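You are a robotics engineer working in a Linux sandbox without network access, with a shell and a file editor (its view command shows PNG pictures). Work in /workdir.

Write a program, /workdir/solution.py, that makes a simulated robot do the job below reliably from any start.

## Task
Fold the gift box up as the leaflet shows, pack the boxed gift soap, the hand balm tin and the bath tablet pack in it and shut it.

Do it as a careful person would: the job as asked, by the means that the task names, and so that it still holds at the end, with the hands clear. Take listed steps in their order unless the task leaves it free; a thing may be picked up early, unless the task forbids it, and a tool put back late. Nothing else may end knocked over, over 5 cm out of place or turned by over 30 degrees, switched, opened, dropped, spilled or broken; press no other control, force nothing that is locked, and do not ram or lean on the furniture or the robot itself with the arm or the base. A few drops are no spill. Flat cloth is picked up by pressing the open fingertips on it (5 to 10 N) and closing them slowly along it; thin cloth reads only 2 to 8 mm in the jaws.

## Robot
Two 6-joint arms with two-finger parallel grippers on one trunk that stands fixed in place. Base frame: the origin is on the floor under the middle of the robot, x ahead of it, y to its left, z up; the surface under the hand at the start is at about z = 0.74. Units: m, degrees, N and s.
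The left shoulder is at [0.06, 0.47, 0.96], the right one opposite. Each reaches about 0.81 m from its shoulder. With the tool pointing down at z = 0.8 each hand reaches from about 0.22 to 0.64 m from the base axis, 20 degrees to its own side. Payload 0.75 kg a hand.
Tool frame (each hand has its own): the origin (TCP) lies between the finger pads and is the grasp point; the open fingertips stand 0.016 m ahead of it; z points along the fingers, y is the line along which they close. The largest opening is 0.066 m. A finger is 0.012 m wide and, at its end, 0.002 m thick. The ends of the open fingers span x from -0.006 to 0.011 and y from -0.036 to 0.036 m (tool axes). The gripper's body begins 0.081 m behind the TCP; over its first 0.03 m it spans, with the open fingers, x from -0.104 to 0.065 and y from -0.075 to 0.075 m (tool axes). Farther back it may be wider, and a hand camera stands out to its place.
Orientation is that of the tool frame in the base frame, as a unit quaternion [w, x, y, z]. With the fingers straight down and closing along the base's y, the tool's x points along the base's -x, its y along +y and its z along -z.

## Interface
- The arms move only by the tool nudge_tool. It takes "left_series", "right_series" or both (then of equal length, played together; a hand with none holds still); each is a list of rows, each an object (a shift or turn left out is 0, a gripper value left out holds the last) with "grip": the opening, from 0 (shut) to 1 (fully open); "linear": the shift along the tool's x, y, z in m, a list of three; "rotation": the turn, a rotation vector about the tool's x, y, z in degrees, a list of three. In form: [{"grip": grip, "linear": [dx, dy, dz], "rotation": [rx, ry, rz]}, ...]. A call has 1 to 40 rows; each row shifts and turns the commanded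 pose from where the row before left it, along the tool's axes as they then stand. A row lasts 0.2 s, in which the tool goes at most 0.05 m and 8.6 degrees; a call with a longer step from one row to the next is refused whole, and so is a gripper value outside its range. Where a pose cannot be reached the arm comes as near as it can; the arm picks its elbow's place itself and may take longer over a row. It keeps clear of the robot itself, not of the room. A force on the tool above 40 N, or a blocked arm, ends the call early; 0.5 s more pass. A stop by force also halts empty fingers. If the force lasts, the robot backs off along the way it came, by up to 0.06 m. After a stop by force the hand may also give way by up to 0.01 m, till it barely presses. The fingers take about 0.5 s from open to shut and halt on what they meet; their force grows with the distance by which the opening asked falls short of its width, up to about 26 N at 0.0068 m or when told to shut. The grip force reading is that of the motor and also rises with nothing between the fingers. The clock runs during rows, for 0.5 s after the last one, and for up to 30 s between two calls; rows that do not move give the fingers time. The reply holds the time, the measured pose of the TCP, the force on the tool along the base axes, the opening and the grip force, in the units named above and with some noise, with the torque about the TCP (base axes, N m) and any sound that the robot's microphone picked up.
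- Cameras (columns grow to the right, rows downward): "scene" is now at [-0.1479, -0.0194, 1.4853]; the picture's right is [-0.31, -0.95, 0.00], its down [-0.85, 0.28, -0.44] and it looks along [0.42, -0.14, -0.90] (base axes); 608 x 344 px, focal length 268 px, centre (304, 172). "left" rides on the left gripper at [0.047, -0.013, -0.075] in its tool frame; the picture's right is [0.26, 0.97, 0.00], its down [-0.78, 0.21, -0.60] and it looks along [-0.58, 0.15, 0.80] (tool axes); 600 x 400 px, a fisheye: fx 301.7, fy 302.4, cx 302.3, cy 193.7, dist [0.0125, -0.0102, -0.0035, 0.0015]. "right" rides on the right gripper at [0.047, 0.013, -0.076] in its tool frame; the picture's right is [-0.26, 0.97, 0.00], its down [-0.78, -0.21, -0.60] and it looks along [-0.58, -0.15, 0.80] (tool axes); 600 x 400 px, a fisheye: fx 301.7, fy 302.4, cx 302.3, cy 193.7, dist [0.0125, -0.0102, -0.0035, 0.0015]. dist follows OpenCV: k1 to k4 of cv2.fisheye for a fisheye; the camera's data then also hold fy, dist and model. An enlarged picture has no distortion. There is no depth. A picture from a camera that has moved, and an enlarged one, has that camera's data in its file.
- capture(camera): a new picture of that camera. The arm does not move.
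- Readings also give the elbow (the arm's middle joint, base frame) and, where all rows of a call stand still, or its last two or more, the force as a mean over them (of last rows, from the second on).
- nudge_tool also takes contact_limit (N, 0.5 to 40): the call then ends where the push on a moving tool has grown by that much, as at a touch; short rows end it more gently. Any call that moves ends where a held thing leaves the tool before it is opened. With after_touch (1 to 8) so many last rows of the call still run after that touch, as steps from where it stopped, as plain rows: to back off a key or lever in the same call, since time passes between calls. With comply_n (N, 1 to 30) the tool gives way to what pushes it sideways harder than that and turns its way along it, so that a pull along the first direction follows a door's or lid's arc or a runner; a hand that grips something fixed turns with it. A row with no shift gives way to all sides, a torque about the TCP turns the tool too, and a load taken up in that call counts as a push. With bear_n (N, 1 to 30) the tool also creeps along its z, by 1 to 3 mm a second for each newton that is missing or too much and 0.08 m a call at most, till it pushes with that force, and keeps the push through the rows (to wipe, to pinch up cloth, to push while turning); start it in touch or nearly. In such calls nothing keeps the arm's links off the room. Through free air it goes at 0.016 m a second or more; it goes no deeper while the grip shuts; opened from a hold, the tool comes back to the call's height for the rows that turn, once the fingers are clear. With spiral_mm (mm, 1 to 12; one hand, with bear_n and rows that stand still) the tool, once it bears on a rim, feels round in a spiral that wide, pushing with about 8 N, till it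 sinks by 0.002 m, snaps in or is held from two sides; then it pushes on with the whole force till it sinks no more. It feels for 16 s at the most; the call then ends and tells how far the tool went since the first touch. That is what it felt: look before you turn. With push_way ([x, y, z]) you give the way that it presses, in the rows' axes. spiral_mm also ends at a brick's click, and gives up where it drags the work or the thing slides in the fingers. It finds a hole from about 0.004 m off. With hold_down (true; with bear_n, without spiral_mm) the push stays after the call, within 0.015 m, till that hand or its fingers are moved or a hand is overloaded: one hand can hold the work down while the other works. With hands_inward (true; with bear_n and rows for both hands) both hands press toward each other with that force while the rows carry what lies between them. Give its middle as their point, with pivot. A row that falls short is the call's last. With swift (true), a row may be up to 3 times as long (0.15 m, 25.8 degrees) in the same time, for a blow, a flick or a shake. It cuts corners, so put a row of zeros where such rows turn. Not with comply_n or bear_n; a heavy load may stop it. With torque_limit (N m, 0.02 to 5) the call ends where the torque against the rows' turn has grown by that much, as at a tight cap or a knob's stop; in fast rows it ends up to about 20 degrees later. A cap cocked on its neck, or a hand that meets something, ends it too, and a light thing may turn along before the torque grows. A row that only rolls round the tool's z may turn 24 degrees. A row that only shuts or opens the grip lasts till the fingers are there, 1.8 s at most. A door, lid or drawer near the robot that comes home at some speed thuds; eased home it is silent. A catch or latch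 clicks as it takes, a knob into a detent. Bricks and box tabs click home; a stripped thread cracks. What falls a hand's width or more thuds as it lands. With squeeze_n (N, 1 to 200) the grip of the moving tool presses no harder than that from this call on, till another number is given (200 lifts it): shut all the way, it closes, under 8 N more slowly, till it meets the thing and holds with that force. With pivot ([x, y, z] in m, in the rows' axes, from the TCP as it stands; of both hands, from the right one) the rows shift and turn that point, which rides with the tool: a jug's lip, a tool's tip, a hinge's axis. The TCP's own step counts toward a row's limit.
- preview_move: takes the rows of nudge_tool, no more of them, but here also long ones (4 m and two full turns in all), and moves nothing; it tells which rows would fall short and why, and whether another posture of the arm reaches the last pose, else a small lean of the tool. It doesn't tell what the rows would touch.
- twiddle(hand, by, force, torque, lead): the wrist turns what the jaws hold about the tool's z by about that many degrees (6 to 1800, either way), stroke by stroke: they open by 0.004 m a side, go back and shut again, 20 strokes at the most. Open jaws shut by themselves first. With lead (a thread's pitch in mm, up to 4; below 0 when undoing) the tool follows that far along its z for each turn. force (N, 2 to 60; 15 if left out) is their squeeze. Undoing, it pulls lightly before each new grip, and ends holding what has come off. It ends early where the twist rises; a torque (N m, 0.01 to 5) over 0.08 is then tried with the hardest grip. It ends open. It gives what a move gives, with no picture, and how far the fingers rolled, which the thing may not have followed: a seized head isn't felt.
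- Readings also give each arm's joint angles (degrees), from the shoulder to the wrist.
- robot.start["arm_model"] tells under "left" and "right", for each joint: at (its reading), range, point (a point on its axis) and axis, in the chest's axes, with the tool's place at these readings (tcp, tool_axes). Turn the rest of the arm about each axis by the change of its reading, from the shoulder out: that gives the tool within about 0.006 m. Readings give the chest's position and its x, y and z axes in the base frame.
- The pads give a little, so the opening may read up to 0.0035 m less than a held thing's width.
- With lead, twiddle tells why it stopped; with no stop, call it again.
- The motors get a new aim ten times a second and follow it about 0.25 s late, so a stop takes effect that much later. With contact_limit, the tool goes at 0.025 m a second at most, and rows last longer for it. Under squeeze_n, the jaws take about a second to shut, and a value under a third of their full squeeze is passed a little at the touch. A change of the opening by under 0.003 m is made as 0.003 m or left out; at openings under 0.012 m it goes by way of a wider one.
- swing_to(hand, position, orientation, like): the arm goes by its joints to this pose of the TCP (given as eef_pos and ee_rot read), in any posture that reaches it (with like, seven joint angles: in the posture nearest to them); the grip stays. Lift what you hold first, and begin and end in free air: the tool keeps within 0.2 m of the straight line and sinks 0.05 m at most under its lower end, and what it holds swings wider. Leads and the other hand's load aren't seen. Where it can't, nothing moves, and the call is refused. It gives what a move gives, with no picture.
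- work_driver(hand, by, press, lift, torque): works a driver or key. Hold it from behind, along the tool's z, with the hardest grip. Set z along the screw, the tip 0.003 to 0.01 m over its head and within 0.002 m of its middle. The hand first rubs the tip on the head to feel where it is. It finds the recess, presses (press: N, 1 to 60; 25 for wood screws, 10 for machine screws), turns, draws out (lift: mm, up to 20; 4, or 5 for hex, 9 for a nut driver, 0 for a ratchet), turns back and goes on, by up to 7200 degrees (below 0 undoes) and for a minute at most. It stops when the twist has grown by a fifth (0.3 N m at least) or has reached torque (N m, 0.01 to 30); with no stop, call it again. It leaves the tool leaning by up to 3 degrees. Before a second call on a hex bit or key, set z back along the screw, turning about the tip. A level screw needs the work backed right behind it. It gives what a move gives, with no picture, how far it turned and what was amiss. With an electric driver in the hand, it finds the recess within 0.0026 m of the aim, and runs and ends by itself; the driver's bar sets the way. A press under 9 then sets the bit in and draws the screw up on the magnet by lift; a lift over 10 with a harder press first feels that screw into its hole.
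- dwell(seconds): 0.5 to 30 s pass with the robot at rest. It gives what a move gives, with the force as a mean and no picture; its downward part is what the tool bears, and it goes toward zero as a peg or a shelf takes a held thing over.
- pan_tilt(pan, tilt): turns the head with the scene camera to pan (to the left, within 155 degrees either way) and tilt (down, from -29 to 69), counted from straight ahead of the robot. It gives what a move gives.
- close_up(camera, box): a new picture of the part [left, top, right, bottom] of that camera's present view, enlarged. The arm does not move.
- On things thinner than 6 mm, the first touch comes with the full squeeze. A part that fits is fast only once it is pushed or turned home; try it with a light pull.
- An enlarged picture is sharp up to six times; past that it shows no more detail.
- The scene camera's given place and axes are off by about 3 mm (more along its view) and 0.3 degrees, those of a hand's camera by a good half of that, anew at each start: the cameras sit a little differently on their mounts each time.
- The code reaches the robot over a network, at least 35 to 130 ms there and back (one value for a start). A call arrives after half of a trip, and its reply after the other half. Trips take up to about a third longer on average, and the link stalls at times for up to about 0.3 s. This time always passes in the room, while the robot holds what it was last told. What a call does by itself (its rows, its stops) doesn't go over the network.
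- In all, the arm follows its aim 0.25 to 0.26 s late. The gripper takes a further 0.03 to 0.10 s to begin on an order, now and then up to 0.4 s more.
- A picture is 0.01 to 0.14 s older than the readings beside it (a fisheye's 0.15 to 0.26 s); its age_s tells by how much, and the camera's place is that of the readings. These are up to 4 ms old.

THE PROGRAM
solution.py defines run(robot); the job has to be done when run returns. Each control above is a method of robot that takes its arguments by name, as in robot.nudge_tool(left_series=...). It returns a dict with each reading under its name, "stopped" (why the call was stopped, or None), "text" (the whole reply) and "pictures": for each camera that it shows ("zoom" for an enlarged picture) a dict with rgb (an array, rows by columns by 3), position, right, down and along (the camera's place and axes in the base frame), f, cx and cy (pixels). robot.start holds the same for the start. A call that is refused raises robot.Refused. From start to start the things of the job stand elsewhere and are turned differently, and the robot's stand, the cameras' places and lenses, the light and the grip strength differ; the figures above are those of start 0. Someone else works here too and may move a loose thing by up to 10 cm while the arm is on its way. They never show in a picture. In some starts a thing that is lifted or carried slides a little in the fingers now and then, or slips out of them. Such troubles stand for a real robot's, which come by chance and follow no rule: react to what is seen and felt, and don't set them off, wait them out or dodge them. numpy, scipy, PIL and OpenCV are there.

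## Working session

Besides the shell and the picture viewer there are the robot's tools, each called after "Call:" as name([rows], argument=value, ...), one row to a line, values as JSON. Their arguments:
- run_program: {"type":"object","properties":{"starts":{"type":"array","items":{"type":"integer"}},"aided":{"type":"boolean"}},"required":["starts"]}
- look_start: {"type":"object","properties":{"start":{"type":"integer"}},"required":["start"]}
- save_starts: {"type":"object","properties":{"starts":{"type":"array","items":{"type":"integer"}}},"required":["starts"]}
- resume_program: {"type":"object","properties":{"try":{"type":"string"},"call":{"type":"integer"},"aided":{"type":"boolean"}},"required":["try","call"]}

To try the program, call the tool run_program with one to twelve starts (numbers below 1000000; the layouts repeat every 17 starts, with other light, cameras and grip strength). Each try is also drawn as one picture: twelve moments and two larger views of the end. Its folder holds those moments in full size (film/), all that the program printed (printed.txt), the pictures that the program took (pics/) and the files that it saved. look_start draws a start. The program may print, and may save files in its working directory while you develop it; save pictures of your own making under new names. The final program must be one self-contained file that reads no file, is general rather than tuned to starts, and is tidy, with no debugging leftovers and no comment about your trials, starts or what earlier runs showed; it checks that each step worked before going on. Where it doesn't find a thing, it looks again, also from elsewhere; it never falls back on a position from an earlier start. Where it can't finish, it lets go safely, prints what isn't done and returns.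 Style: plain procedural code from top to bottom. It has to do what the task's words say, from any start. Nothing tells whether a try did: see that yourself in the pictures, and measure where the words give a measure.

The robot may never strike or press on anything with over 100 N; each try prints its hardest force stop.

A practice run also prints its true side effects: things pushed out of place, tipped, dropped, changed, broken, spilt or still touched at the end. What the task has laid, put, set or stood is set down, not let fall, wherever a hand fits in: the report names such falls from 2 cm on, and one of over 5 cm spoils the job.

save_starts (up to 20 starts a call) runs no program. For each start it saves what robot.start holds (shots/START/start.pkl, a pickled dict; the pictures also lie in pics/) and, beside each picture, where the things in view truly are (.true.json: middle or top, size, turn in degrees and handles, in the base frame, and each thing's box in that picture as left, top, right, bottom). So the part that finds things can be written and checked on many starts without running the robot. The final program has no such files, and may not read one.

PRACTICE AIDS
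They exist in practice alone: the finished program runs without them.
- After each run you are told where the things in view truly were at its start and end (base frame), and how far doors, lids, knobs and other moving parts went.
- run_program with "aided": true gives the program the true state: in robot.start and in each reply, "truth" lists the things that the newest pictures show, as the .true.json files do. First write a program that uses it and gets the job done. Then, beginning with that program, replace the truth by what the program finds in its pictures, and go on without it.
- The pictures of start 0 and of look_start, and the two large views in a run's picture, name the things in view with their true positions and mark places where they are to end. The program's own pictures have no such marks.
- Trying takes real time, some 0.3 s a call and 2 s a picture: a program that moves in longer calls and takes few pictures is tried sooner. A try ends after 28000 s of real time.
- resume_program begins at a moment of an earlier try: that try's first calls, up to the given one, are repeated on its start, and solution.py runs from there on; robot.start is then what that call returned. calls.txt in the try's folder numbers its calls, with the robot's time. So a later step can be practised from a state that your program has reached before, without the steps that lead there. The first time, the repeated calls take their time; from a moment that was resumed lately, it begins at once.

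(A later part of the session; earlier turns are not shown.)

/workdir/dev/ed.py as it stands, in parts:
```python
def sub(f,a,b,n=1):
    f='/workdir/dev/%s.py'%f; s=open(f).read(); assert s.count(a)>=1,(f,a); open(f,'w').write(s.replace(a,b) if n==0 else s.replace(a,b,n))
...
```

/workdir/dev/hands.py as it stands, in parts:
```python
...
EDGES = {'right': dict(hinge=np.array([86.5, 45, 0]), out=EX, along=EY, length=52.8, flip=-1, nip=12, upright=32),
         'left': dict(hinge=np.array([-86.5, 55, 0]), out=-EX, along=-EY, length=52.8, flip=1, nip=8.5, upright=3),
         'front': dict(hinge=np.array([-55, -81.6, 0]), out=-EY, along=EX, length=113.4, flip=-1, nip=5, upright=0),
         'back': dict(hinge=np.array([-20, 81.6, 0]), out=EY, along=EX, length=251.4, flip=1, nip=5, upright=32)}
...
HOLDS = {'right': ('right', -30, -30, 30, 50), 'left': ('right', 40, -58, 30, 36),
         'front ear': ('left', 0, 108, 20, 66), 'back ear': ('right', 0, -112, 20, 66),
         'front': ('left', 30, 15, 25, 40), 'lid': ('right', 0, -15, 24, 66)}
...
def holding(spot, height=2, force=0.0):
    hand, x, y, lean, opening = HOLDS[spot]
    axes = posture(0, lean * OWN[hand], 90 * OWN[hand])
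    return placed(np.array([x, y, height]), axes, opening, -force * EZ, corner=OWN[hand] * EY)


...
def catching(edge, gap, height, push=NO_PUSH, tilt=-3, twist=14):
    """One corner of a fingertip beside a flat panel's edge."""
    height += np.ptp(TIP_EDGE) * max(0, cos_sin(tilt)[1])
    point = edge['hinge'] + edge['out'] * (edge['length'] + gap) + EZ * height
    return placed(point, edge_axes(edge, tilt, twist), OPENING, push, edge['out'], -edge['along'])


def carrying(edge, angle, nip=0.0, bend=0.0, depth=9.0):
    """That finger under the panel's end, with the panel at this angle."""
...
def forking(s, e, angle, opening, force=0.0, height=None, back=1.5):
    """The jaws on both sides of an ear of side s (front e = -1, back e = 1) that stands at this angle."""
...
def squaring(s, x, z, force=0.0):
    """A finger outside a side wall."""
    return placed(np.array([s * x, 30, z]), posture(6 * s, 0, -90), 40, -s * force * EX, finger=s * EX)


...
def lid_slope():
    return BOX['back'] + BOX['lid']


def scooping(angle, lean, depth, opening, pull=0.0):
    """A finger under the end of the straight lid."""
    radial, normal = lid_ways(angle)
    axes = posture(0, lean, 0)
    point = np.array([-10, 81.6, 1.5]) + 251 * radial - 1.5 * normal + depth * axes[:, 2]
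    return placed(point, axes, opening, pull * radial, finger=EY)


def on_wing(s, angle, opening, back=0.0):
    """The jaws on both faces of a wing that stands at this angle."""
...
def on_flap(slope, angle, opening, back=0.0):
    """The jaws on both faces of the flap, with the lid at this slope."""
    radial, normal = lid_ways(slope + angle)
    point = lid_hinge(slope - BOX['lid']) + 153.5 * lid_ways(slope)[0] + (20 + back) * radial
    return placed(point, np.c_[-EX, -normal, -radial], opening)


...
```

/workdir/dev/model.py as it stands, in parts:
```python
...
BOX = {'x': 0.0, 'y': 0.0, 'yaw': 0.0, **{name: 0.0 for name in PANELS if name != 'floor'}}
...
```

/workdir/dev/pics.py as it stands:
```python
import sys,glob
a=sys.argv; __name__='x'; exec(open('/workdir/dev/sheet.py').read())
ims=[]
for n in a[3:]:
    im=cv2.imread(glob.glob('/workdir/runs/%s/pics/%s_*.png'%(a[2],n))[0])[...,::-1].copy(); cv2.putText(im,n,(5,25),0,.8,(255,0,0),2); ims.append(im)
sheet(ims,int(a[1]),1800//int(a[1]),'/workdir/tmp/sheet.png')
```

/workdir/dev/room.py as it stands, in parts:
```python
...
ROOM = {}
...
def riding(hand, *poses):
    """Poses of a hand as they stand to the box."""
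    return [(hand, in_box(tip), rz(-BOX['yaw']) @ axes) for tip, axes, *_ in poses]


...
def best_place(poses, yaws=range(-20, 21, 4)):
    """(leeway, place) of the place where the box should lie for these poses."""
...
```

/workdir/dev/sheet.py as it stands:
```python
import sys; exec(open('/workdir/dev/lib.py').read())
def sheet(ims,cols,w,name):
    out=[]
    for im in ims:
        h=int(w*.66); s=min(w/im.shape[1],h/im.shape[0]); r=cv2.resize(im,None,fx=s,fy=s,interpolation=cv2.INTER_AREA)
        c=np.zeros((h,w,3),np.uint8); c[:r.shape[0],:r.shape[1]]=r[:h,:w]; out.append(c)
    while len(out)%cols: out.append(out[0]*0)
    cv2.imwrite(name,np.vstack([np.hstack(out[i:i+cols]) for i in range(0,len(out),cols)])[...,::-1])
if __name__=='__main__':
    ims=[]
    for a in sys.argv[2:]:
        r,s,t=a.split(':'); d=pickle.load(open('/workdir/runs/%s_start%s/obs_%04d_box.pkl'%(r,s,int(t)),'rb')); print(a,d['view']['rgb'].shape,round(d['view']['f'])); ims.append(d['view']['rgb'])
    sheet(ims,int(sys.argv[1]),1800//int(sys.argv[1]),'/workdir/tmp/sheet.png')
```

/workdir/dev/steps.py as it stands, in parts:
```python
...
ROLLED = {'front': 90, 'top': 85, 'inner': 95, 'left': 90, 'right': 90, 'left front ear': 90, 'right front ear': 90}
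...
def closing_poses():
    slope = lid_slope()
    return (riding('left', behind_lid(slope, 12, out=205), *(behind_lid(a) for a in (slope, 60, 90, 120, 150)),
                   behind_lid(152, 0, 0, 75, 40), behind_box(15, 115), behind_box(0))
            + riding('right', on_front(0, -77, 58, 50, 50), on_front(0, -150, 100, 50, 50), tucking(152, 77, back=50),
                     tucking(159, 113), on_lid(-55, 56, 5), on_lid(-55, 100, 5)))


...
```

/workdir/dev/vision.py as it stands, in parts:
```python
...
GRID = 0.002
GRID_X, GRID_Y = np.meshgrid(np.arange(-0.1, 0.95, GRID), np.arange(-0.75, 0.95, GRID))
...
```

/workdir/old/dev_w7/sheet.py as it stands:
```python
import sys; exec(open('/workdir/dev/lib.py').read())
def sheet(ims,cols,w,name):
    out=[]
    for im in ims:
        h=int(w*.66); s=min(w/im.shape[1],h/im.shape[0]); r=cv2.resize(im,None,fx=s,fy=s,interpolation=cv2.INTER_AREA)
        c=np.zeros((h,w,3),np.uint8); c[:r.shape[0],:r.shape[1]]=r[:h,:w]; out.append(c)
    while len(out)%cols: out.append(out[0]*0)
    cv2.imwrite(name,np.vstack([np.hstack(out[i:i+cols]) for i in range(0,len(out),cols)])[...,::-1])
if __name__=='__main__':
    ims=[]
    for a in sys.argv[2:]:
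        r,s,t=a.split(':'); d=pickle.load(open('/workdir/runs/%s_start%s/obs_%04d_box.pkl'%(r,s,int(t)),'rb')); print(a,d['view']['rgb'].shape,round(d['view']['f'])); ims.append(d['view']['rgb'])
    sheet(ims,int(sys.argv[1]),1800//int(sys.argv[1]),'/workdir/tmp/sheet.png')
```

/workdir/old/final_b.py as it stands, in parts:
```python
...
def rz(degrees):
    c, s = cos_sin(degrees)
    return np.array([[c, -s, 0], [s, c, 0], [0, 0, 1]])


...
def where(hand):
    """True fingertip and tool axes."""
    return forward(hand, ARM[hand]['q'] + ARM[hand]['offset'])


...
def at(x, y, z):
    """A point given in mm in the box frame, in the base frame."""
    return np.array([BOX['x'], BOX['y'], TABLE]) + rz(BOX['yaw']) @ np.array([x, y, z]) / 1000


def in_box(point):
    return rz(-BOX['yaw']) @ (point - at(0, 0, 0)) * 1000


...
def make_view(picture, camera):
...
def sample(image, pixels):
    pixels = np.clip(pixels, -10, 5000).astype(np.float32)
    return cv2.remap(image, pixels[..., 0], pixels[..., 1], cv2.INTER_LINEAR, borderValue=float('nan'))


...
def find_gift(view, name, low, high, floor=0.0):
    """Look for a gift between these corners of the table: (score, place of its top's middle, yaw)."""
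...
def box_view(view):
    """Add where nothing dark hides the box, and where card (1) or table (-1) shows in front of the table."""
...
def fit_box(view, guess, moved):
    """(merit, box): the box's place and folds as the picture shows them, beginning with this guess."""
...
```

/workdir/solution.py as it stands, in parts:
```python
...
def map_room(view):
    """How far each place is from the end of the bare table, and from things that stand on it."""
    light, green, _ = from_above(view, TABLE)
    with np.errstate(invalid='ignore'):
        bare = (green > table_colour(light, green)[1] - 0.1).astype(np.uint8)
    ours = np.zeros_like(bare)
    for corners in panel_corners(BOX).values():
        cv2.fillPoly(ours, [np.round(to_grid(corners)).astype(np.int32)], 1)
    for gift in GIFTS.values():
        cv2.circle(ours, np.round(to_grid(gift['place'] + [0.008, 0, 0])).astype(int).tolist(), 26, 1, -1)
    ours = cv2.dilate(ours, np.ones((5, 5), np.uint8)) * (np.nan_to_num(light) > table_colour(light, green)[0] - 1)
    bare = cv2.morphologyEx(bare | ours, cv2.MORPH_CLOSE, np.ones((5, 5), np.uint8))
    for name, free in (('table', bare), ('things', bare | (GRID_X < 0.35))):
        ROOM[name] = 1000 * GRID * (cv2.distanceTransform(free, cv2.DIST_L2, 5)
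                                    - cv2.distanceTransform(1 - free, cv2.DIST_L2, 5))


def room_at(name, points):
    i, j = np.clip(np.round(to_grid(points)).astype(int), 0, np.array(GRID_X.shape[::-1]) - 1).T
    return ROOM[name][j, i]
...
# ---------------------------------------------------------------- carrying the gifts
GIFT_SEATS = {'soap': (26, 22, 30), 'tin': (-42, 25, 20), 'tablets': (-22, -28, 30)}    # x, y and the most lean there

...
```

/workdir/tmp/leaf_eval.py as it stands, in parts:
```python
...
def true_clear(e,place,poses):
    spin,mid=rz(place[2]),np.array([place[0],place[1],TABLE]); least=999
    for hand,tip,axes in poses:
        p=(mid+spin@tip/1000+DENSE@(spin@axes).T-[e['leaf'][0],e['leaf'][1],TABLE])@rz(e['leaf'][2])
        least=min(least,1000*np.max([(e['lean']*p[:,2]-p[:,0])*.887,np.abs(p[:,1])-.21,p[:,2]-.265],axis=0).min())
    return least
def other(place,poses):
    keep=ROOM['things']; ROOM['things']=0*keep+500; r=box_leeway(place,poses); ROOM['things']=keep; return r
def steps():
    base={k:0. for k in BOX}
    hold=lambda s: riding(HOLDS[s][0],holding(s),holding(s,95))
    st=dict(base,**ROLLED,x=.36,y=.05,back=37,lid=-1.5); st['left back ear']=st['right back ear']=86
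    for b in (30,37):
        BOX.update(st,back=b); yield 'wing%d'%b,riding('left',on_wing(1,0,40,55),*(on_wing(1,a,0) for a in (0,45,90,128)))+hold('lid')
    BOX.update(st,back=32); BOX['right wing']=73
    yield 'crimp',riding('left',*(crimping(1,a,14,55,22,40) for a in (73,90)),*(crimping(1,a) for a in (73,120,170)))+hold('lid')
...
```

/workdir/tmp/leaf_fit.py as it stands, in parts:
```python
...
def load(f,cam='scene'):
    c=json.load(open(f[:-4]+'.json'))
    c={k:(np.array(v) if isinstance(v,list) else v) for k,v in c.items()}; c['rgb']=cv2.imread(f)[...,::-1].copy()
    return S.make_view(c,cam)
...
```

```bash
cd /workdir && cat > tmp/leaf_all.py <<'E'
"""Offset of the leaflet's foot (mm) at its left and right thirds, through a run's head-camera pictures."""
import sys,glob,json,cv2,pickle,numpy as np
sys.path.insert(0,'/workdir/old')
import final_b as S
L=pickle.load(open('tmp/leaves.pkl','rb'))
s=np.linspace(-.19,.19,39); u=np.arange(-.03,.07,.001)
def foot(f,p):
    c=json.load(open(f[:-4]+'.json')); A=np.c_[c['right'],c['down'],c['along']]
    U,Sg=np.meshgrid(u,s); P=np.dstack([U,Sg,0*U])@S.rz(p[2]).T+[p[0],p[1],.74]; d=(P-c['position'])@A
    px=np.stack([c['cx']-.5+c['f']*d[...,0]/d[...,2],c['cy']-.5+c['f']*d[...,1]/d[...,2]],-1)
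    if (px[:,36,1]>0).sum()<6: return None
    l=np.log(cv2.GaussianBlur(cv2.imread(f).astype('f4'),(0,0),.8)+4)
    g=S.sample(l[...,1]-.6*l[...,2]-.4*l[...,0],px); li=S.sample(l.mean(2),px); w=S.sample(l[...,2]-l[...,0],px)
    with np.errstate(invalid='ignore'):
        ok=(g[:,:-8]-g[:,8:]>.1)&(li[:,8:]>li[:,:-8]+.1)&(w[:,8:]-w[:,:-8]<.13)
    sc=np.where(ok,g[:,2:-6]-g[:,6:-2],0); k=sc.argmax(1)
    return np.where(sc.max(1)>.05,1000*u[k+4],np.nan)
for run in sys.argv[1:]:
    n=int(run.split('start')[1]); p=L[n%17]['leaf']
    fs=sorted(glob.glob(run+'/pics/*_zoom.png')+glob.glob(run+'/pics/*_scene.png')[0:0],key=lambda f:int(f.split('/')[-1].split('_')[0]))
    r=foot(sorted(glob.glob(run+'/pics/*_scene.png'))[2],p); m=np.isfinite(r)
    if m.sum()<8: print(n,n%17,'foot not seen'); continue
    m&=np.abs(r-np.nanmedian(r))<6; ref=np.polyval(np.polyfit(s[m],r[m],1),s); lev=[0,0]; ev=[]; last=[None,None]
    for f in fs:
        r=foot(f,p)
        if r is None: continue
        for j,part in enumerate((slice(0,13),slice(26,39))):
            d=(r-ref)[part]; d=d[np.isfinite(d)]
            if len(d)>=6 and np.subtract(*np.percentile(d,[80,20]))<6:
                last[j]=f.split('/')[-1][:3]
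                if abs(np.median(d)-lev[j])>3.5: lev[j]=np.median(d); ev.append('%s %s %+.0f'%(last[j],'RL'[j],lev[j]))
    print(n,'layout',n%17,'last seen',last,ev[:6],flush=True)
E
time python3 tmp/leaf_all.py runs/08[12]_*
```

```text
114 12 foot not seen
115 13 foot not seen
116 14 foot not seen
117 15 foot not seen
118 16 foot not seen
119 0 foot not seen
120 1 foot not seen
121 2 foot not seen
122 3 foot not seen
123 4 foot not seen
124 5 foot not seen
129 10 foot not seen
1000 14 foot not seen
125 6 foot not seen
126 7 foot not seen
127 8 foot not seen
128 9 foot not seen
130 11 foot not seen
2004 15 foot not seen
30008 3 foot not seen
400011 1 foot not seen
555556 13 foot not seen
700005 13 foot not seen
987653 4 foot not seen
real	0m1.108s
user	0m1.137s
sys	0m0.138s
```

```bash
cd /workdir && sed -i 's/(w\[:,8:\]-w\[:,:-8\]<.13)/(w[:,8:]-w[:,:-8]<.22)/; s/sc=np.where(ok,g\[:,2:-6\]-g\[:,6:-2\],0)/sc=np.where(ok,li[:,6:-2]-li[:,2:-6],0)/; s/ok=(g\[:,:-8\]-g\[:,8:\]>.1)/ok=(g[:,:-8]-g[:,8:]>.04)/' tmp/leaf_all.py && python3 tmp/leaf_all.py runs/08[12]_*
```

```text
114 layout 12 last seen ['634', '634'] []
115 layout 13 last seen ['645', '645'] []
116 layout 14 last seen ['704', '704'] []
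117 layout 15 last seen ['664', '664'] []
118 layout 16 last seen ['634', '634'] []
119 layout 0 last seen ['607', '607'] []
120 layout 1 last seen ['603', '635'] []
121 layout 2 last seen ['615', '615'] []
122 layout 3 last seen ['641', '641'] []
123 layout 4 last seen ['617', '617'] ['226 L +4', '235 R +4']
124 layout 5 last seen ['637', '637'] ['206 R +5', '206 L +7']
129 layout 10 last seen ['661', '661'] []
1000 layout 14 last seen ['773', '773'] ['542 R +10', '588 L +25']
125 layout 6 last seen ['647', '531'] []
126 layout 7 last seen ['697', '697'] []
127 layout 8 last seen ['607', '489'] []
128 layout 9 last seen ['627', '627'] []
130 layout 11 last seen [None, '609'] []
2004 layout 15 last seen ['691', '691'] []
30008 layout 3 last seen ['641', '609'] []
400011 layout 1 last seen ['626', '657'] []
555556 layout 13 last seen ['656', '656'] []
700005 layout 13 last seen ['655', '655'] []
987653 layout 4 last seen ['619', '619'] ['104 R +4']
```

```bash
cd /workdir && sed 's/>3.5: lev/>1.2: lev/; s/ev\[:6\]/ev[:14]/' tmp/leaf_all.py > tmp/leaf_all2.py && python3 tmp/leaf_all2.py runs/081_start123 runs/082_start987653 runs/081_start124 runs/081_start116; ls runs/081_start124/pics | grep png | sed -n 14,40p | tr '\n' ' '; python3 tmp/leaf_all.py $(ls -d runs/07[5-9]_* runs/080_* 2>/dev/null | while read d; do [ -f $d/pics/000_scene.png ] && [ $(ls $d/pics/*_scene.png | wc -l) -ge 3 ] && echo $d; done) | grep -v '\[\]$'
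```

```text
123 layout 4 last seen ['617', '617'] ['098 R +3', '222 L +2', '226 L +4', '239 L +1']
987653 layout 4 last seen ['619', '619'] ['099 R +3', '177 L +2']
124 layout 5 last seen ['637', '637'] ['185 R +2', '206 R +5', '206 L +7']
116 layout 14 last seen ['704', '704'] ['151 L +1', '239 R +2']
036_zoom.png 039_scene.png 040_zoom.png 045_right.png 058_zoom.png 059_zoom.png 064_right.png 081_zoom.png 082_zoom.png 087_right.png 106_zoom.png 107_zoom.png 108_zoom.png 113_zoom.png 118_zoom.png 131_zoom.png 136_zoom.png 163_zoom.png 167_zoom.png 171_zoom.png 176_zoom.png 185_zoom.png 190_zoom.png 206_zoom.png 213_zoom.png 222_zoom.png 226_zoom.png 
```

```bash
cd /workdir && python3 dev/pics.py 4 081_start124 185 190 206 213 && python3 -c "
import cv2; i=cv2.imread('tmp/sheet.png'); cv2.imwrite('tmp/sheet.png',i[:260])"; ls runs | sed 's/_start.*//' | uniq -c | tail -12 | tr '\n' ' '
```

```text
      1 071      12 072       2 073       1 074       1 075       1 076       1 077       1 078       1 079       1 080      12 081      12 082 
```

View /workdir/tmp/sheet.png

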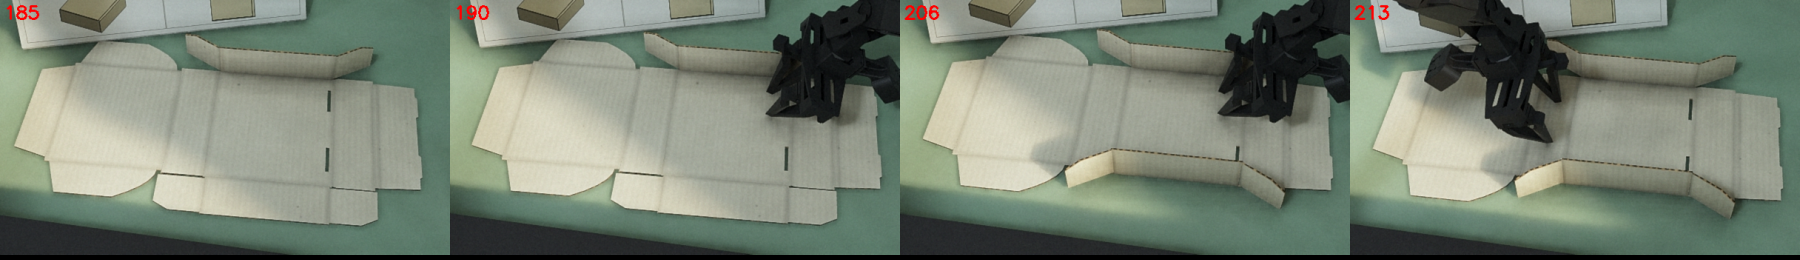

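```bash
cd /workdir && cat > tmp/leaf_eval2.py <<'E'
import sys; sys.path.insert(0,'/workdir/tmp')
from leaf_eval import *
def allsteps():
    hold=lambda s: riding(HOLDS[s][0],holding(s),holding(s,95))
    BOX.update({k:0. for k in BOX},x=.36,y=.05)
    for name in ('right','left'):
        edge=EDGES[name]
        yield name,riding('left',catching(edge,8,0),catching(edge,8,90),catching(edge,0,0,tilt=34),catching(edge,0,0,tilt=34,twist=0),carrying(edge,70),carrying(edge,158))+hold(name)
        BOX[name]=90
    for s in (1,-1):
        yield 'ear%d'%s,riding('left',*(forking(s,1,a,24) for a in (-38,0,50,100,150)),forking(s,1,-38,48,0,100,25),squaring(s,108,42),squaring(s,108,100))+hold('back ear')
    BOX.update(ROLLED); edge=EDGES['back']
    yield 'back',riding('left',catching(edge,8,0),catching(edge,0,0,tilt=34),scooping(9,48,22,66),*(scooping(a,90-a,30,0) for a in (28,60,96)))+hold('lid')
    yield from steps()
    BOX['right wing']=95
    yield 'lwing',riding('left',on_wing(-1,0,40,55),*(on_wing(-1,a,0) for a in (0,45,90,128)))+hold('lid')
    BOX['left wing']=95
    yield 'flap',riding('left',on_flap(lid_slope(),0,40,45),on_flap(lid_slope(),0,0),on_flap(25,70,0),on_flap(15,135,0))+hold('lid')
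    BOX.update(flap=77,back=27)
    yield 'close',closing_poses()
for k in range(17):
    e=L[k]; t=e['room']['things']; hidden=(t<0)&(GRID_Y>0); t2=t.copy(); t2[hidden]=np.minimum(t,-900*GRID*np.cumsum(hidden,1))[hidden]
    for name,poses in allsteps():
        rows=[]
        for m in (t,t2):
            ROOM.update(e['room'],things=m); lw,p=best_place(poses)
            rows.append('%5.1f (%.2f %5.2f %3d) true %4.0f other %4.1f'%(lw,*p,true_clear(e,p,poses),other(p,poses)))
        if rows[0]!=rows[1] or true_clear(e,p,poses)<10: print('%2d %-7s'%(k,name),' | '.join(dict.fromkeys(rows)),flush=True)
E
time python3 tmp/leaf_eval2.py
```

```text
 1 wing30   20.0 (0.39  0.04  -8) true   15 other 20.0 |  19.2 (0.37  0.03  -8) true   33 other 19.2
 5 wing37   12.5 (0.31  0.12   0) true   17 other 12.5 |  12.9 (0.30  0.13   0) true   23 other 12.9
 7 wing30    9.0 (0.34  0.06   0) true  -10 other  9.0 |   5.7 (0.30  0.04   0) true   26 other  5.7
 7 wing37   17.3 (0.30  0.11  -8) true    2 other 17.3 |  12.5 (0.31  0.12   0) true   30 other 12.5
12 wing30   20.0 (0.39  0.04  -8) true    8 other 20.0 |  17.9 (0.39  0.05  -4) true   30 other 17.9
12 wing37   21.1 (0.36  0.05 -12) true   12 other 21.1 |  20.5 (0.35  0.06 -12) true   20 other 20.7
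13 wing30   15.2 (0.39  0.06   0) true    0 other 15.2 |  12.4 (0.36  0.05   0) true   28 other 12.4
13 wing37   18.1 (0.35  0.08  -8) true   18 other 18.1 |  17.7 (0.32  0.10  -8) true   40 other 17.7
14 wing30   14.7 (0.35  0.04  -4) true    7 other 14.7 |  10.5 (0.34  0.05   0) true   30 other 10.5
14 wing37   18.5 (0.36  0.07  -8) true   -4 other 18.5 |  17.3 (0.30  0.11  -8) true   41 other 17.3
15 wing30   19.2 (0.37  0.03  -8) true   18 other 19.2 |  17.9 (0.39  0.05  -4) true   39 other 17.9
15 wing37   21.1 (0.36  0.05 -12) true   14 other 21.1 |  20.1 (0.35  0.07 -12) true   28 other 20.1
16 wing30   15.3 (0.36  0.04  -4) true   -3 other 15.4 |  11.7 (0.35  0.05   0) true   23 other 11.8
16 wing37   18.1 (0.35  0.08  -8) true    2 other 18.1 |  16.9 (0.32  0.09  -8) true   27 other 16.9
real	1m24.919s
user	1m25.012s
sys	0m0.092s
```

```bash
cd /workdir && ls runs/082_start128/pics | grep png | tail -34 | tr '\n' ' '; cat dev/ed.py
```

```text
486_zoom.png 489_zoom.png 496_zoom.png 499_zoom.png 509_zoom.png 510_zoom.png 514_right.png 521_zoom.png 528_zoom.png 529_zoom.png 533_right.png 542_zoom.png 549_zoom.png 550_zoom.png 552_scene.png 553_zoom.png 555_scene.png 557_scene.png 558_zoom.png 560_scene.png 562_scene.png 563_zoom.png 565_scene.png 567_scene.png 568_zoom.png 570_scene.png 573_right.png 578_right.png 583_zoom.png 592_zoom.png 593_zoom.png 596_zoom.png 607_zoom.png 627_zoom.png def sub(f,a,b,n=1):
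    f='/workdir/dev/%s.py'%f; s=open(f).read(); assert s.count(a)>=1,(f,a); open(f,'w').write(s.replace(a,b) if n==0 else s.replace(a,b,n))
def between(f,a,b,new):
    f='/workdir/dev/%s.py'%f; s=open(f).read(); i=s.index(a); j=s.index(b,i) if b else len(s); open(f,'w').write(s[:i]+new+s[j:])
```

```bash
cd /workdir && python3 dev/pics.py 3 082_start128 550 553 563 573 593 592
```

```text
(no output)
```

View /workdir/tmp/sheet.png

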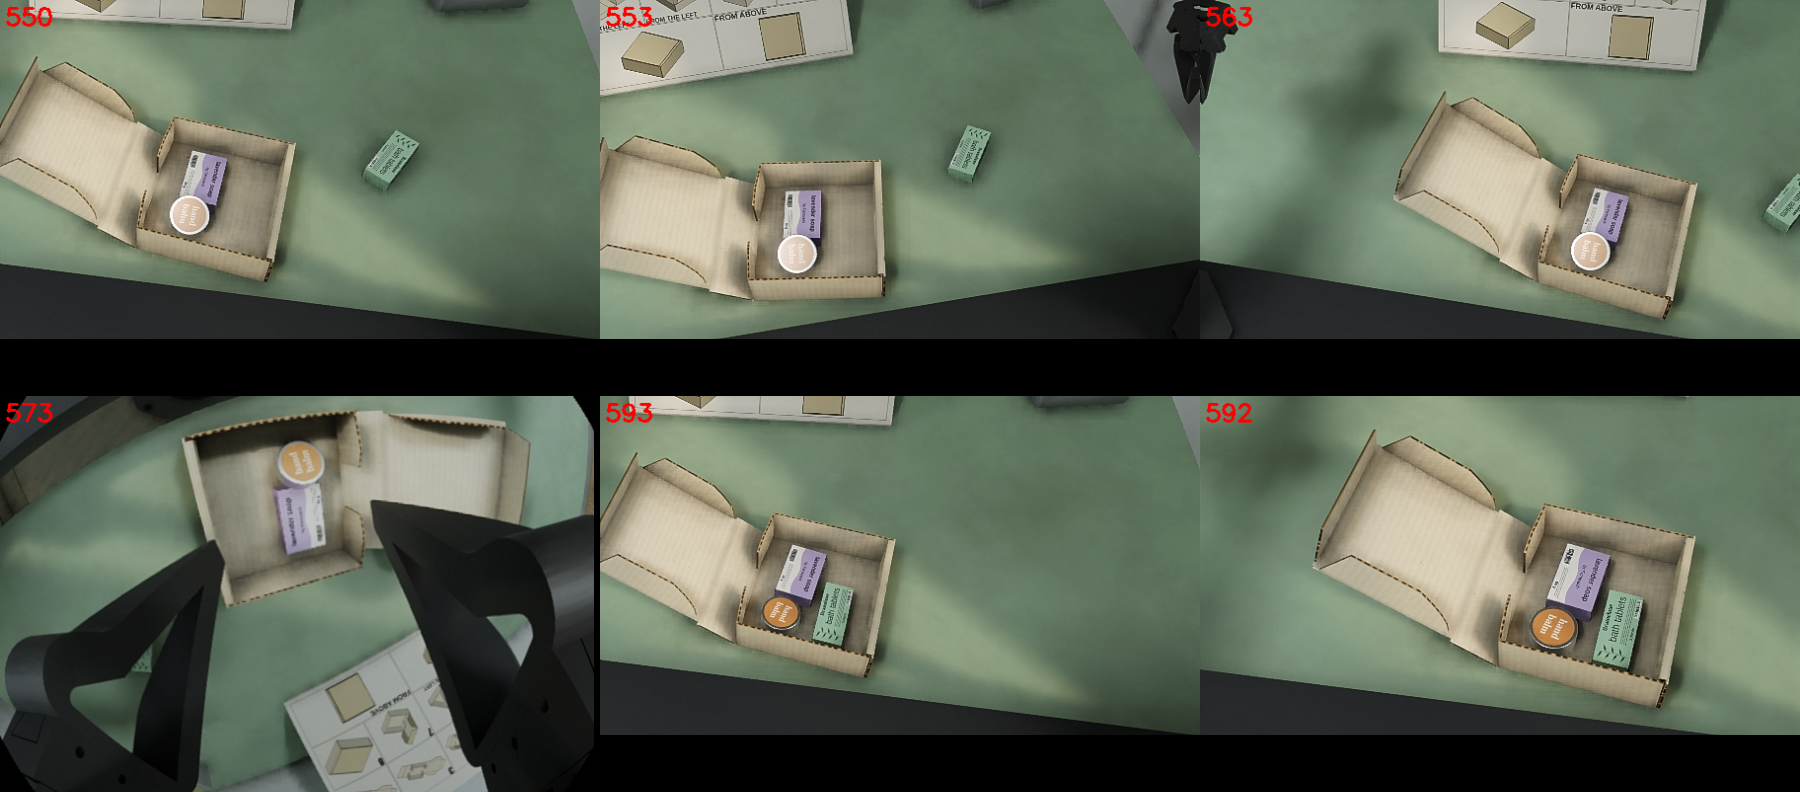

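```bash
cd /workdir && cat > tmp/seats.py <<'E'
"""Where the packed gifts lie in the box (mm), in the gift pictures of each run's packing step."""
import sys,glob,json,cv2,pickle,numpy as np
sys.path.insert(0,'/workdir/old')
import final_b as S
L=pickle.load(open('tmp/leaves.pkl','rb'))
def load(f):
    c=json.load(open(f[:-4]+'.json')); c={k:(np.array(v) if isinstance(v,list) else v) for k,v in c.items()}
    c['rgb']=cv2.imread(f)[...,::-1].copy(); return S.make_view(c,'scene')
num=lambda f:int(f.split('/')[-1].split('_')[0])
for run in sys.argv[1:]:
    n=int(run.split('start')[1]); S.ROOM.update(L[n%17]['room'])
    fs=sorted(glob.glob(run+'/pics/*.png'),key=num)
    first=[k for k,f in enumerate(fs) if 'right' in f and num(f)>400][0]
    pairs=[(a,b) for a,b in zip(fs[first:],fs[first+1:]) if 'zoom' in a and 'zoom' in b and num(b)==num(a)+1]
    g=dict(S.BOX,**S.ROLLED); g.update({'back':27,'lid':-1.5,'flap':77,'left wing':95,'right wing':95,'left back ear':86,'right back ear':86,'yaw':0})
    row=[]; box=None
    for a,b in (pairs[0],pairs[-1]):
        v=S.box_view(load(a))
        box=max((S.fit_box(v,q,['back']) for q in ([box] if box else [dict(g,x=x,y=y) for x in (.32,.37) for y in (.0,.06)])),key=lambda f:f[0])[1]; S.BOX.update(box); v=load(b)
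        for name in S.GIFT_SIZES:
            sc,p,yaw=S.find_gift(v,name,S.at(0,0,0)[:2]-.1,S.at(0,0,0)[:2]+.1,3)
            if sc>.4 and abs(S.in_box(p)[:2]).max()<75 and (name=='soap' or a==pairs[-1][0]): row.append('%s %4.0f %4.0f'%(name[:3],*S.in_box(p)[:2]))
        row.append('|')
    print('%6d'%n,len(pairs),' '.join(row),flush=True)
E
time python3 tmp/seats.py runs/08[12]_*
```

```text
   114 3 soa   25   21 | soa   26   22 tin  -40   24 tab  -21  -26 |
   115 3 soa   22   22 | soa   23   23 tin  -41   24 tab  -24  -28 |
   116 3 soa   27   21 | soa   27   21 tin  -41   25 tab  -25  -26 |
   117 3 soa   24   22 | soa   25   23 tin  -43   26 tab  -23  -30 |
   118 3 soa   25   20 | soa   25   21 tin  -38   26 tab  -25  -27 |
   119 3 soa   27   19 | soa   27   20 tin  -43   23 tab  -23  -28 |
   120 3 soa   26   21 | soa   28   23 tin  -41   21 tab  -21  -30 |
   121 3 soa   21   20 | soa   23   22 tin  -41   23 tab  -19  -30 |
   122 3 soa   28   22 | soa   28   22 tin  -41   23 tab  -22  -28 |
   123 3 soa   23   23 | soa   24   24 tin  -38   23 tab  -20  -26 |
   124 3 soa   23   24 | soa   23   25 tin  -48   25 tab  -20  -28 |
   129 3 soa   23   18 | soa   24   21 tin  -42   25 tab  -22  -31 |
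  1000 4 soa   24   21 | soa   25   21 tin  -42   26 tab  -25  -27 |
   125 3 soa   25   24 | soa   25   24 tin  -46   25 tab  -24  -30 |
   126 3 soa   21   22 | soa   22   25 tin  -42   26 tab  -23  -27 |
   127 4 | soa   27   20 tin  -43   25 tab  -21  -27 |
   128 3 soa   24   23 | soa   27   25 tin  -40   36 tab  -22  -27 |
   130 3 soa   25   21 | soa   25   21 tin  -40   23 tab  -20  -28 |
  2004 3 soa   28   20 | soa   28   20 tin  -39   25 |
 30008 3 soa   25   23 | soa   25   23 tin  -38   25 tab  -23  -27 |
400011 3 soa   22   20 | soa   24   24 tin  -41   25 tab  -18  -27 |
555556 3 soa   23   21 | soa   24   22 tin  -43   26 tab  -25  -24 |
700005 3 soa   25   20 | soa   27   24 tin  -41   24 tab  -23  -31 |
987653 3 soa   26   23 | soa   27   24 tin  -36   23 tab  -19  -27 |
real	1m13.445s
user	1m13.188s
sys	0m0.388s
```

```bash
cd /workdir && cp -r dev old/dev_final_b && python3 - <<'E'
import sys; sys.path.insert(0,'dev')
from ed import sub
sub('room',"""                                    - cv2.distanceTransform(1 - free, cv2.DIST_L2, 5))
""","""                                    - cv2.distanceTransform(1 - free, cv2.DIST_L2, 5))
    # The leaflet leans back, not sideways: at its end by the lid, too, the depth behind its foot is what counts.
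    hidden = (ROOM['things'] < 0) & (GRID_Y > 0)
    ROOM['things'][hidden] = np.minimum(ROOM['things'], -900 * GRID * np.cumsum(hidden, axis=1))[hidden]
""")
import subprocess
f=subprocess.check_output("grep -l \"^GIFT_SEATS\" dev/*.py",shell=True,text=True).split()
print(f)
sub(f[0][4:-3],"'soap': (26, 22, 30), 'tin': (-42, 25, 20)","'soap': (30, 22, 30), 'tin': (-43, 25, 20)")
E
./final; diff old/final_b.py solution.py; cp solution.py old/final_c.py; python3 -m pyflakes solution.py 2>&1 | head -3; awk 'length>120' solution.py | wc -l
```

```text
['dev/folds.py']
unused: [] twice: []
undefined: {'trouble'}
1999 lines; long: []
977a978,980
>     # The leaflet leans back, not sideways: at its end by the lid, too, the depth behind its foot is what counts.
>     hidden = (ROOM['things'] < 0) & (GRID_Y > 0)
>     ROOM['things'][hidden] = np.minimum(ROOM['things'], -900 * GRID * np.cumsum(hidden, axis=1))[hidden]
1582c1585
< GIFT_SEATS = {'soap': (26, 22, 30), 'tin': (-42, 25, 20), 'tablets': (-22, -28, 30)}    # x, y and the most lean there
---
> GIFT_SEATS = {'soap': (30, 22, 30), 'tin': (-43, 25, 20), 'tablets': (-22, -28, 30)}    # x, y and the most lean there
python3.13: No module named pyflakes
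0
```

Call:
run_program(starts=[131,132,133,134,135,136,137,138,139,140,141,143])

```text
start 131: the program ran to its end; ended at 978 s after 572 calls; force stops 0; side effects: none; picture: runs/083_start131/film.png
truly, at the start (base frame, m): gift box middle [0.415, 0.059, 0.741], turned 35.0 degrees; boxed gift soap middle [0.433, -0.231, 0.751], turned 111.0 degrees; gift box inside top [0.414, 0.061, 0.743], turned 35.0 degrees; hand balm tin middle [0.339, -0.325, 0.75], turned -60.0 degrees; bath tablet pack middle [0.343, -0.187, 0.75], turned 67.0 degrees; gift box left side middle [0.322, -0.005, 0.741], turned to -0.0 degrees (shut 90.0, open 0.0); gift box back wall middle [0.354, 0.148, 0.741], turned to -0.0 degrees (shut 90.0, open 0.0); gift box left back ear middle [0.261, 0.083, 0.741], turned to 0.0 degrees (shut 90.0, open 0.0); gift box front wall middle [0.477, -0.03, 0.741], turned to -0.0 degrees (shut 90.0, open 0.0); gift box left front ear middle [0.384, -0.094, 0.741], turned to -0.0 degrees (shut 90.0, open 0.0); gift box right side middle [0.508, 0.124, 0.741], turned to -0.0 degrees (shut 90.0, open 0.0); gift box right back ear middle [0.447, 0.212, 0.741], turned to 0.0 degrees (shut 90.0, open 0.0); gift box wall top middle [0.494, -0.054, 0.741], turned to -0.0 degrees (shut 90.0, open 0.0); gift box lid middle [0.295, 0.233, 0.741], turned to 0.0 degrees (shut 90.0, open 0.0); gift box left lid wing middle [0.209, 0.177, 0.741], turned to 0.0 degrees (shut 90.0, open 0.0); gift box inner wall middle [0.511, -0.079, 0.741], turned to -0.0 degrees (shut 90.0, open 0.0)
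truly, at the end (base frame, m): gift box middle [0.327, -0.03, 0.741], turned -9.0 degrees; boxed gift soap middle [0.36, -0.012, 0.754], turned 171.0 degrees; gift box inside top [0.327, -0.028, 0.743], turned -9.0 degrees; hand balm tin middle [0.291, 0.004, 0.753], turned 171.0 degrees; bath tablet pack middle [0.303, -0.053, 0.753], turned -10.0 degrees; gift box wall top middle [0.315, -0.107, 0.794], turned to 90.9 degrees (shut 90.0, open 0.0); gift box front wall middle [0.315, -0.111, 0.768], turned to 89.5 degrees (shut 90.0, open 0.0); gift box right front ear middle [0.372, -0.116, 0.768], turned to 89.6 degrees (shut 90.0, open 0.0); gift box inner wall middle [0.316, -0.104, 0.768], turned to 88.4 degrees (shut 90.0, open 0.0); gift box lid flap middle [0.316, -0.1, 0.766], turned to 87.4 degrees (shut 90.0, open 0.0); gift box left front ear middle [0.259, -0.099, 0.768], turned to 89.6 degrees (shut 90.0, open 0.0)
truly, parts that move: gift box left side turns from 90 (shut) to 0 (open) degrees: -0 at the start, -0 to 154.9 on the way, 89.5 at the end; gift box back wall turns from 90 (shut) to 0 (open) degrees: -0 at the start, -1.1 to 90.5 on the way, 89.8 at the end; gift box left back ear turns from 90 (shut) to 0 (open) degrees: 0 at the start, -59.1 to 144.7 on the way, 89.6 at the end; gift box front wall turns from 90 (shut) to 0 (open) degrees: -0 at the start, -0 to 90.5 on the way, 89.5 at the end; gift box left front ear turns from 90 (shut) to 0 (open) degrees: -0 at the start, -59.2 to 149.9 on the way, 89.6 at the end; gift box right side turns from 90 (shut) to 0 (open) degrees: -0 at the start, -0 to 157.5 on the way, 89.9 at the end; gift box right back ear turns from 90 (shut) to 0 (open) degrees: 0 at the start, -62.8 to 146.5 on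 the way, 89.6 at the end; gift box wall top turns from 90 (shut) to 0 (open) degrees: -0 at the start, -0 to 97.5 on the way, 90.9 at the end
The gift box is folded, packed and shut.

start 132: the program ran to its end; ended at 989 s after 555 calls; force stops 0; side effects: none; picture: runs/083_start132/film.png
truly, at the start (base frame, m): gift box middle [0.322, 0.106, 0.741], turned 9.0 degrees; boxed gift soap middle [0.34, -0.24, 0.751], turned 61.0 degrees; gift box inside top [0.322, 0.108, 0.743], turned 9.0 degrees; hand balm tin middle [0.32, -0.147, 0.75], turned -97.0 degrees; bath tablet pack middle [0.52, -0.106, 0.75], turned 116.0 degrees; gift box right side middle [0.434, 0.123, 0.741], turned to -0.0 degrees (shut 90.0, open 0.0); gift box right back ear middle [0.417, 0.23, 0.741], turned to 0.0 degrees (shut 90.0, open 0.0); gift box inner wall middle [0.348, -0.06, 0.741], turned to -0.0 degrees (shut 90.0, open 0.0); gift box back wall middle [0.305, 0.213, 0.741], turned to -0.0 degrees (shut 90.0, open 0.0); gift box wall top middle [0.343, -0.031, 0.741], turned to -0.0 degrees (shut 90.0, open 0.0); gift box right front ear middle [0.45, 0.017, 0.741], turned to -0.0 degrees (shut 90.0, open 0.0); gift box front wall middle [0.339, -0.001, 0.741], turned to -0.0 degrees (shut 90.0, open 0.0); gift box right lid wing middle [0.39, 0.334, 0.741], turned to 0.0 degrees (shut 90.0, open 0.0); gift box lid middle [0.289, 0.315, 0.741], turned to 0.0 degrees (shut 90.0, open 0.0); gift box left side middle [0.21, 0.088, 0.741], turned to -0.0 degrees (shut 90.0, open 0.0); gift box left back ear middle [0.194, 0.195, 0.741], turned to 0.0 degrees (shut 90.0, open 0.0)
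truly, at the end (base frame, m): gift box middle [0.326, -0.024, 0.741], turned -8.0 degrees; gift box inside top [0.327, -0.022, 0.743], turned -8.0 degrees; bath tablet pack middle [0.3, -0.049, 0.753], turned -9.0 degrees; gift box wall top middle [0.315, -0.101, 0.795], turned to 89.8 degrees (shut 90.0, open 0.0); gift box front wall middle [0.315, -0.105, 0.768], turned to 89.5 degrees (shut 90.0, open 0.0); gift box right front ear middle [0.372, -0.11, 0.768], turned to 89.6 degrees (shut 90.0, open 0.0); gift box inner wall middle [0.316, -0.098, 0.768], turned to 89.4 degrees (shut 90.0, open 0.0); gift box lid flap middle [0.316, -0.093, 0.766], turned to 85.8 degrees (shut 90.0, open 0.0); gift box left front ear middle [0.258, -0.093, 0.768], turned to 89.6 degrees (shut 90.0, open 0.0)
truly, parts that move: gift box right side turns from 90 (shut) to 0 (open) degrees: -0 at the start, -0 to 157.6 on the way, 89.6 at the end; gift box right back ear turns from 90 (shut) to 0 (open) degrees: 0 at the start, -63.8 to 144.5 on the way, 89.5 at the end; gift box inner wall turns from 90 (shut) to 0 (open) degrees: -0 at the start, -0 to 109.2 on the way, 89.4 at the end; gift box back wall turns from 90 (shut) to 0 (open) degrees: -0 at the start, -1.2 to 90.4 on the way, 88.6 at the end; gift box wall top turns from 90 (shut) to 0 (open) degrees: -0 at the start, -0 to 97.1 on the way, 89.8 at the end; gift box right front ear turns from 90 (shut) to 0 (open) degrees: -0 at the start, -67.6 to 145.9 on the way, 89.6 at the end; gift box front wall turns from 90 (shut) to 0 (open) degrees: -0 at the start, -0 to 90.5 on the way, 89.5 at the end; gift box right lid wing turns from 90 (shut) to 0 (open) degrees: 0 at the start, 0 to 166.4 on the way, 96.8 at the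 end
The gift box is folded, packed and shut.

start 133: the program ran to its end; ended at 1118 s after 675 calls; force stops 0; side effects: none; picture: runs/083_start133/film.png
truly, at the start (base frame, m): gift box middle [0.271, 0.22, 0.741], turned -18.0 degrees; boxed gift soap middle [0.319, -0.089, 0.751], turned 72.0 degrees; gift box inside top [0.271, 0.222, 0.743], turned -18.0 degrees; hand balm tin middle [0.544, -0.024, 0.75], turned 69.0 degrees; bath tablet pack middle [0.462, 0.086, 0.75], turned 164.0 degrees; gift box right lid wing middle [0.435, 0.393, 0.741], turned to 0.0 degrees (shut 90.0, open 0.0); gift box lid middle [0.336, 0.421, 0.741], turned to 0.0 degrees (shut 90.0, open 0.0); gift box right back ear middle [0.412, 0.288, 0.741], turned to 0.0 degrees (shut 90.0, open 0.0); gift box lid flap middle [0.367, 0.515, 0.741], turned to 0.0 degrees (shut 90.0, open 0.0); gift box inner wall middle [0.219, 0.061, 0.741], turned to -0.0 degrees (shut 90.0, open 0.0); gift box right front ear middle [0.345, 0.083, 0.741], turned to -0.0 degrees (shut 90.0, open 0.0); gift box wall top middle [0.228, 0.089, 0.741], turned to -0.0 degrees (shut 90.0, open 0.0); gift box back wall middle [0.304, 0.323, 0.741], turned to -0.0 degrees (shut 90.0, open 0.0); leaflet middle [0.663, 0.291, 0.873], turned -79.0 degrees; gift box front wall middle [0.237, 0.117, 0.741], turned to -0.0 degrees (shut 90.0, open 0.0); gift box left lid wing middle [0.24, 0.456, 0.741], turned to 0.0 degrees (shut 90.0, open 0.0)
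truly, at the end (base frame, m): gift box middle [0.33, -0.027, 0.741], turned -10.0 degrees; gift box inside top [0.331, -0.025, 0.743], turned -10.0 degrees; hand balm tin middle [0.294, 0.006, 0.753], turned 66.0 degrees; bath tablet pack middle [0.305, -0.051, 0.753], turned -10.0 degrees; gift box wall top middle [0.317, -0.104, 0.795], turned to 89.4 degrees (shut 90.0, open 0.0); gift box front wall middle [0.317, -0.108, 0.768], turned to 89.5 degrees (shut 90.0, open 0.0); gift box right front ear middle [0.374, -0.114, 0.768], turned to 89.6 degrees (shut 90.0, open 0.0); gift box inner wall middle [0.318, -0.101, 0.768], turned to 89.8 degrees (shut 90.0, open 0.0); gift box lid flap middle [0.319, -0.096, 0.773], turned to 87.4 degrees (shut 90.0, open 0.0); leaflet middle [0.663, 0.291, 0.873], turned -79.0 degrees
truly, parts that move: gift box right lid wing turns from 90 (shut) to 0 (open) degrees: 0 at the start, 0 to 158.9 on the way, 93.1 at the end; gift box lid turns from 90 (shut) to 0 (open) degrees: 0 at the start, -6 to 93 on the way, 92.3 at the end; gift box right back ear turns from 90 (shut) to 0 (open) degrees: 0 at the start, -63.8 to 144 on the way, 89.6 at the end; gift box lid flap turns from 90 (shut) to 0 (open) degrees: 0 at the start, -3 to 133.7 on the way, 87.4 at the end; gift box inner wall turns from 90 (shut) to 0 (open) degrees: -0 at the start, -0 to 109.7 on the way, 89.8 at the end; gift box right front ear turns from 90 (shut) to 0 (open) degrees: -0 at the start, -68.6 to 145.1 on the way, 89.6 at the end; gift box wall top turns from 90 (shut) to 0 (open) degrees: -0 at the start, -0 to 96.5 on the way, 89.4 at the end; gift box back wall turns from 90 (shut) to 0 (open) degrees: -0 at the start, -1 to 90.5 on the way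, 87.6 at the end
The gift box is folded, packed and shut.

start 134: the program ran to its end; ended at 1078 s after 614 calls; force stops 0; side effects: none; picture: runs/083_start134/film.png
truly, at the start (base frame, m): gift box middle [0.324, 0.164, 0.741], turned -12.0 degrees; boxed gift soap middle [0.392, -0.099, 0.751], turned 127.0 degrees; gift box inside top [0.324, 0.166, 0.743], turned -12.0 degrees; hand balm tin middle [0.289, -0.209, 0.75], turned -162.0 degrees; bath tablet pack middle [0.388, -0.205, 0.75], turned -159.0 degrees; gift box front wall middle [0.3, 0.058, 0.741], turned to -0.0 degrees (shut 90.0, open 0.0); gift box right side middle [0.434, 0.14, 0.741], turned to -0.0 degrees (shut 90.0, open 0.0); gift box wall top middle [0.294, 0.029, 0.741], turned to -0.0 degrees (shut 90.0, open 0.0); gift box left side middle [0.213, 0.188, 0.741], turned to -0.0 degrees (shut 90.0, open 0.0); gift box back wall middle [0.347, 0.27, 0.741], turned to -0.0 degrees (shut 90.0, open 0.0); gift box right front ear middle [0.411, 0.035, 0.741], turned to -0.0 degrees (shut 90.0, open 0.0); gift box inner wall middle [0.288, 0.0, 0.741], turned to -0.0 degrees (shut 90.0, open 0.0); gift box left front ear middle [0.19, 0.083, 0.741], turned to -0.0 degrees (shut 90.0, open 0.0); gift box right back ear middle [0.457, 0.245, 0.741], turned to 0.0 degrees (shut 90.0, open 0.0); gift box left back ear middle [0.236, 0.293, 0.741], turned to 0.0 degrees (shut 90.0, open 0.0); leaflet middle [0.625, 0.085, 0.873], turned -106.0 degrees
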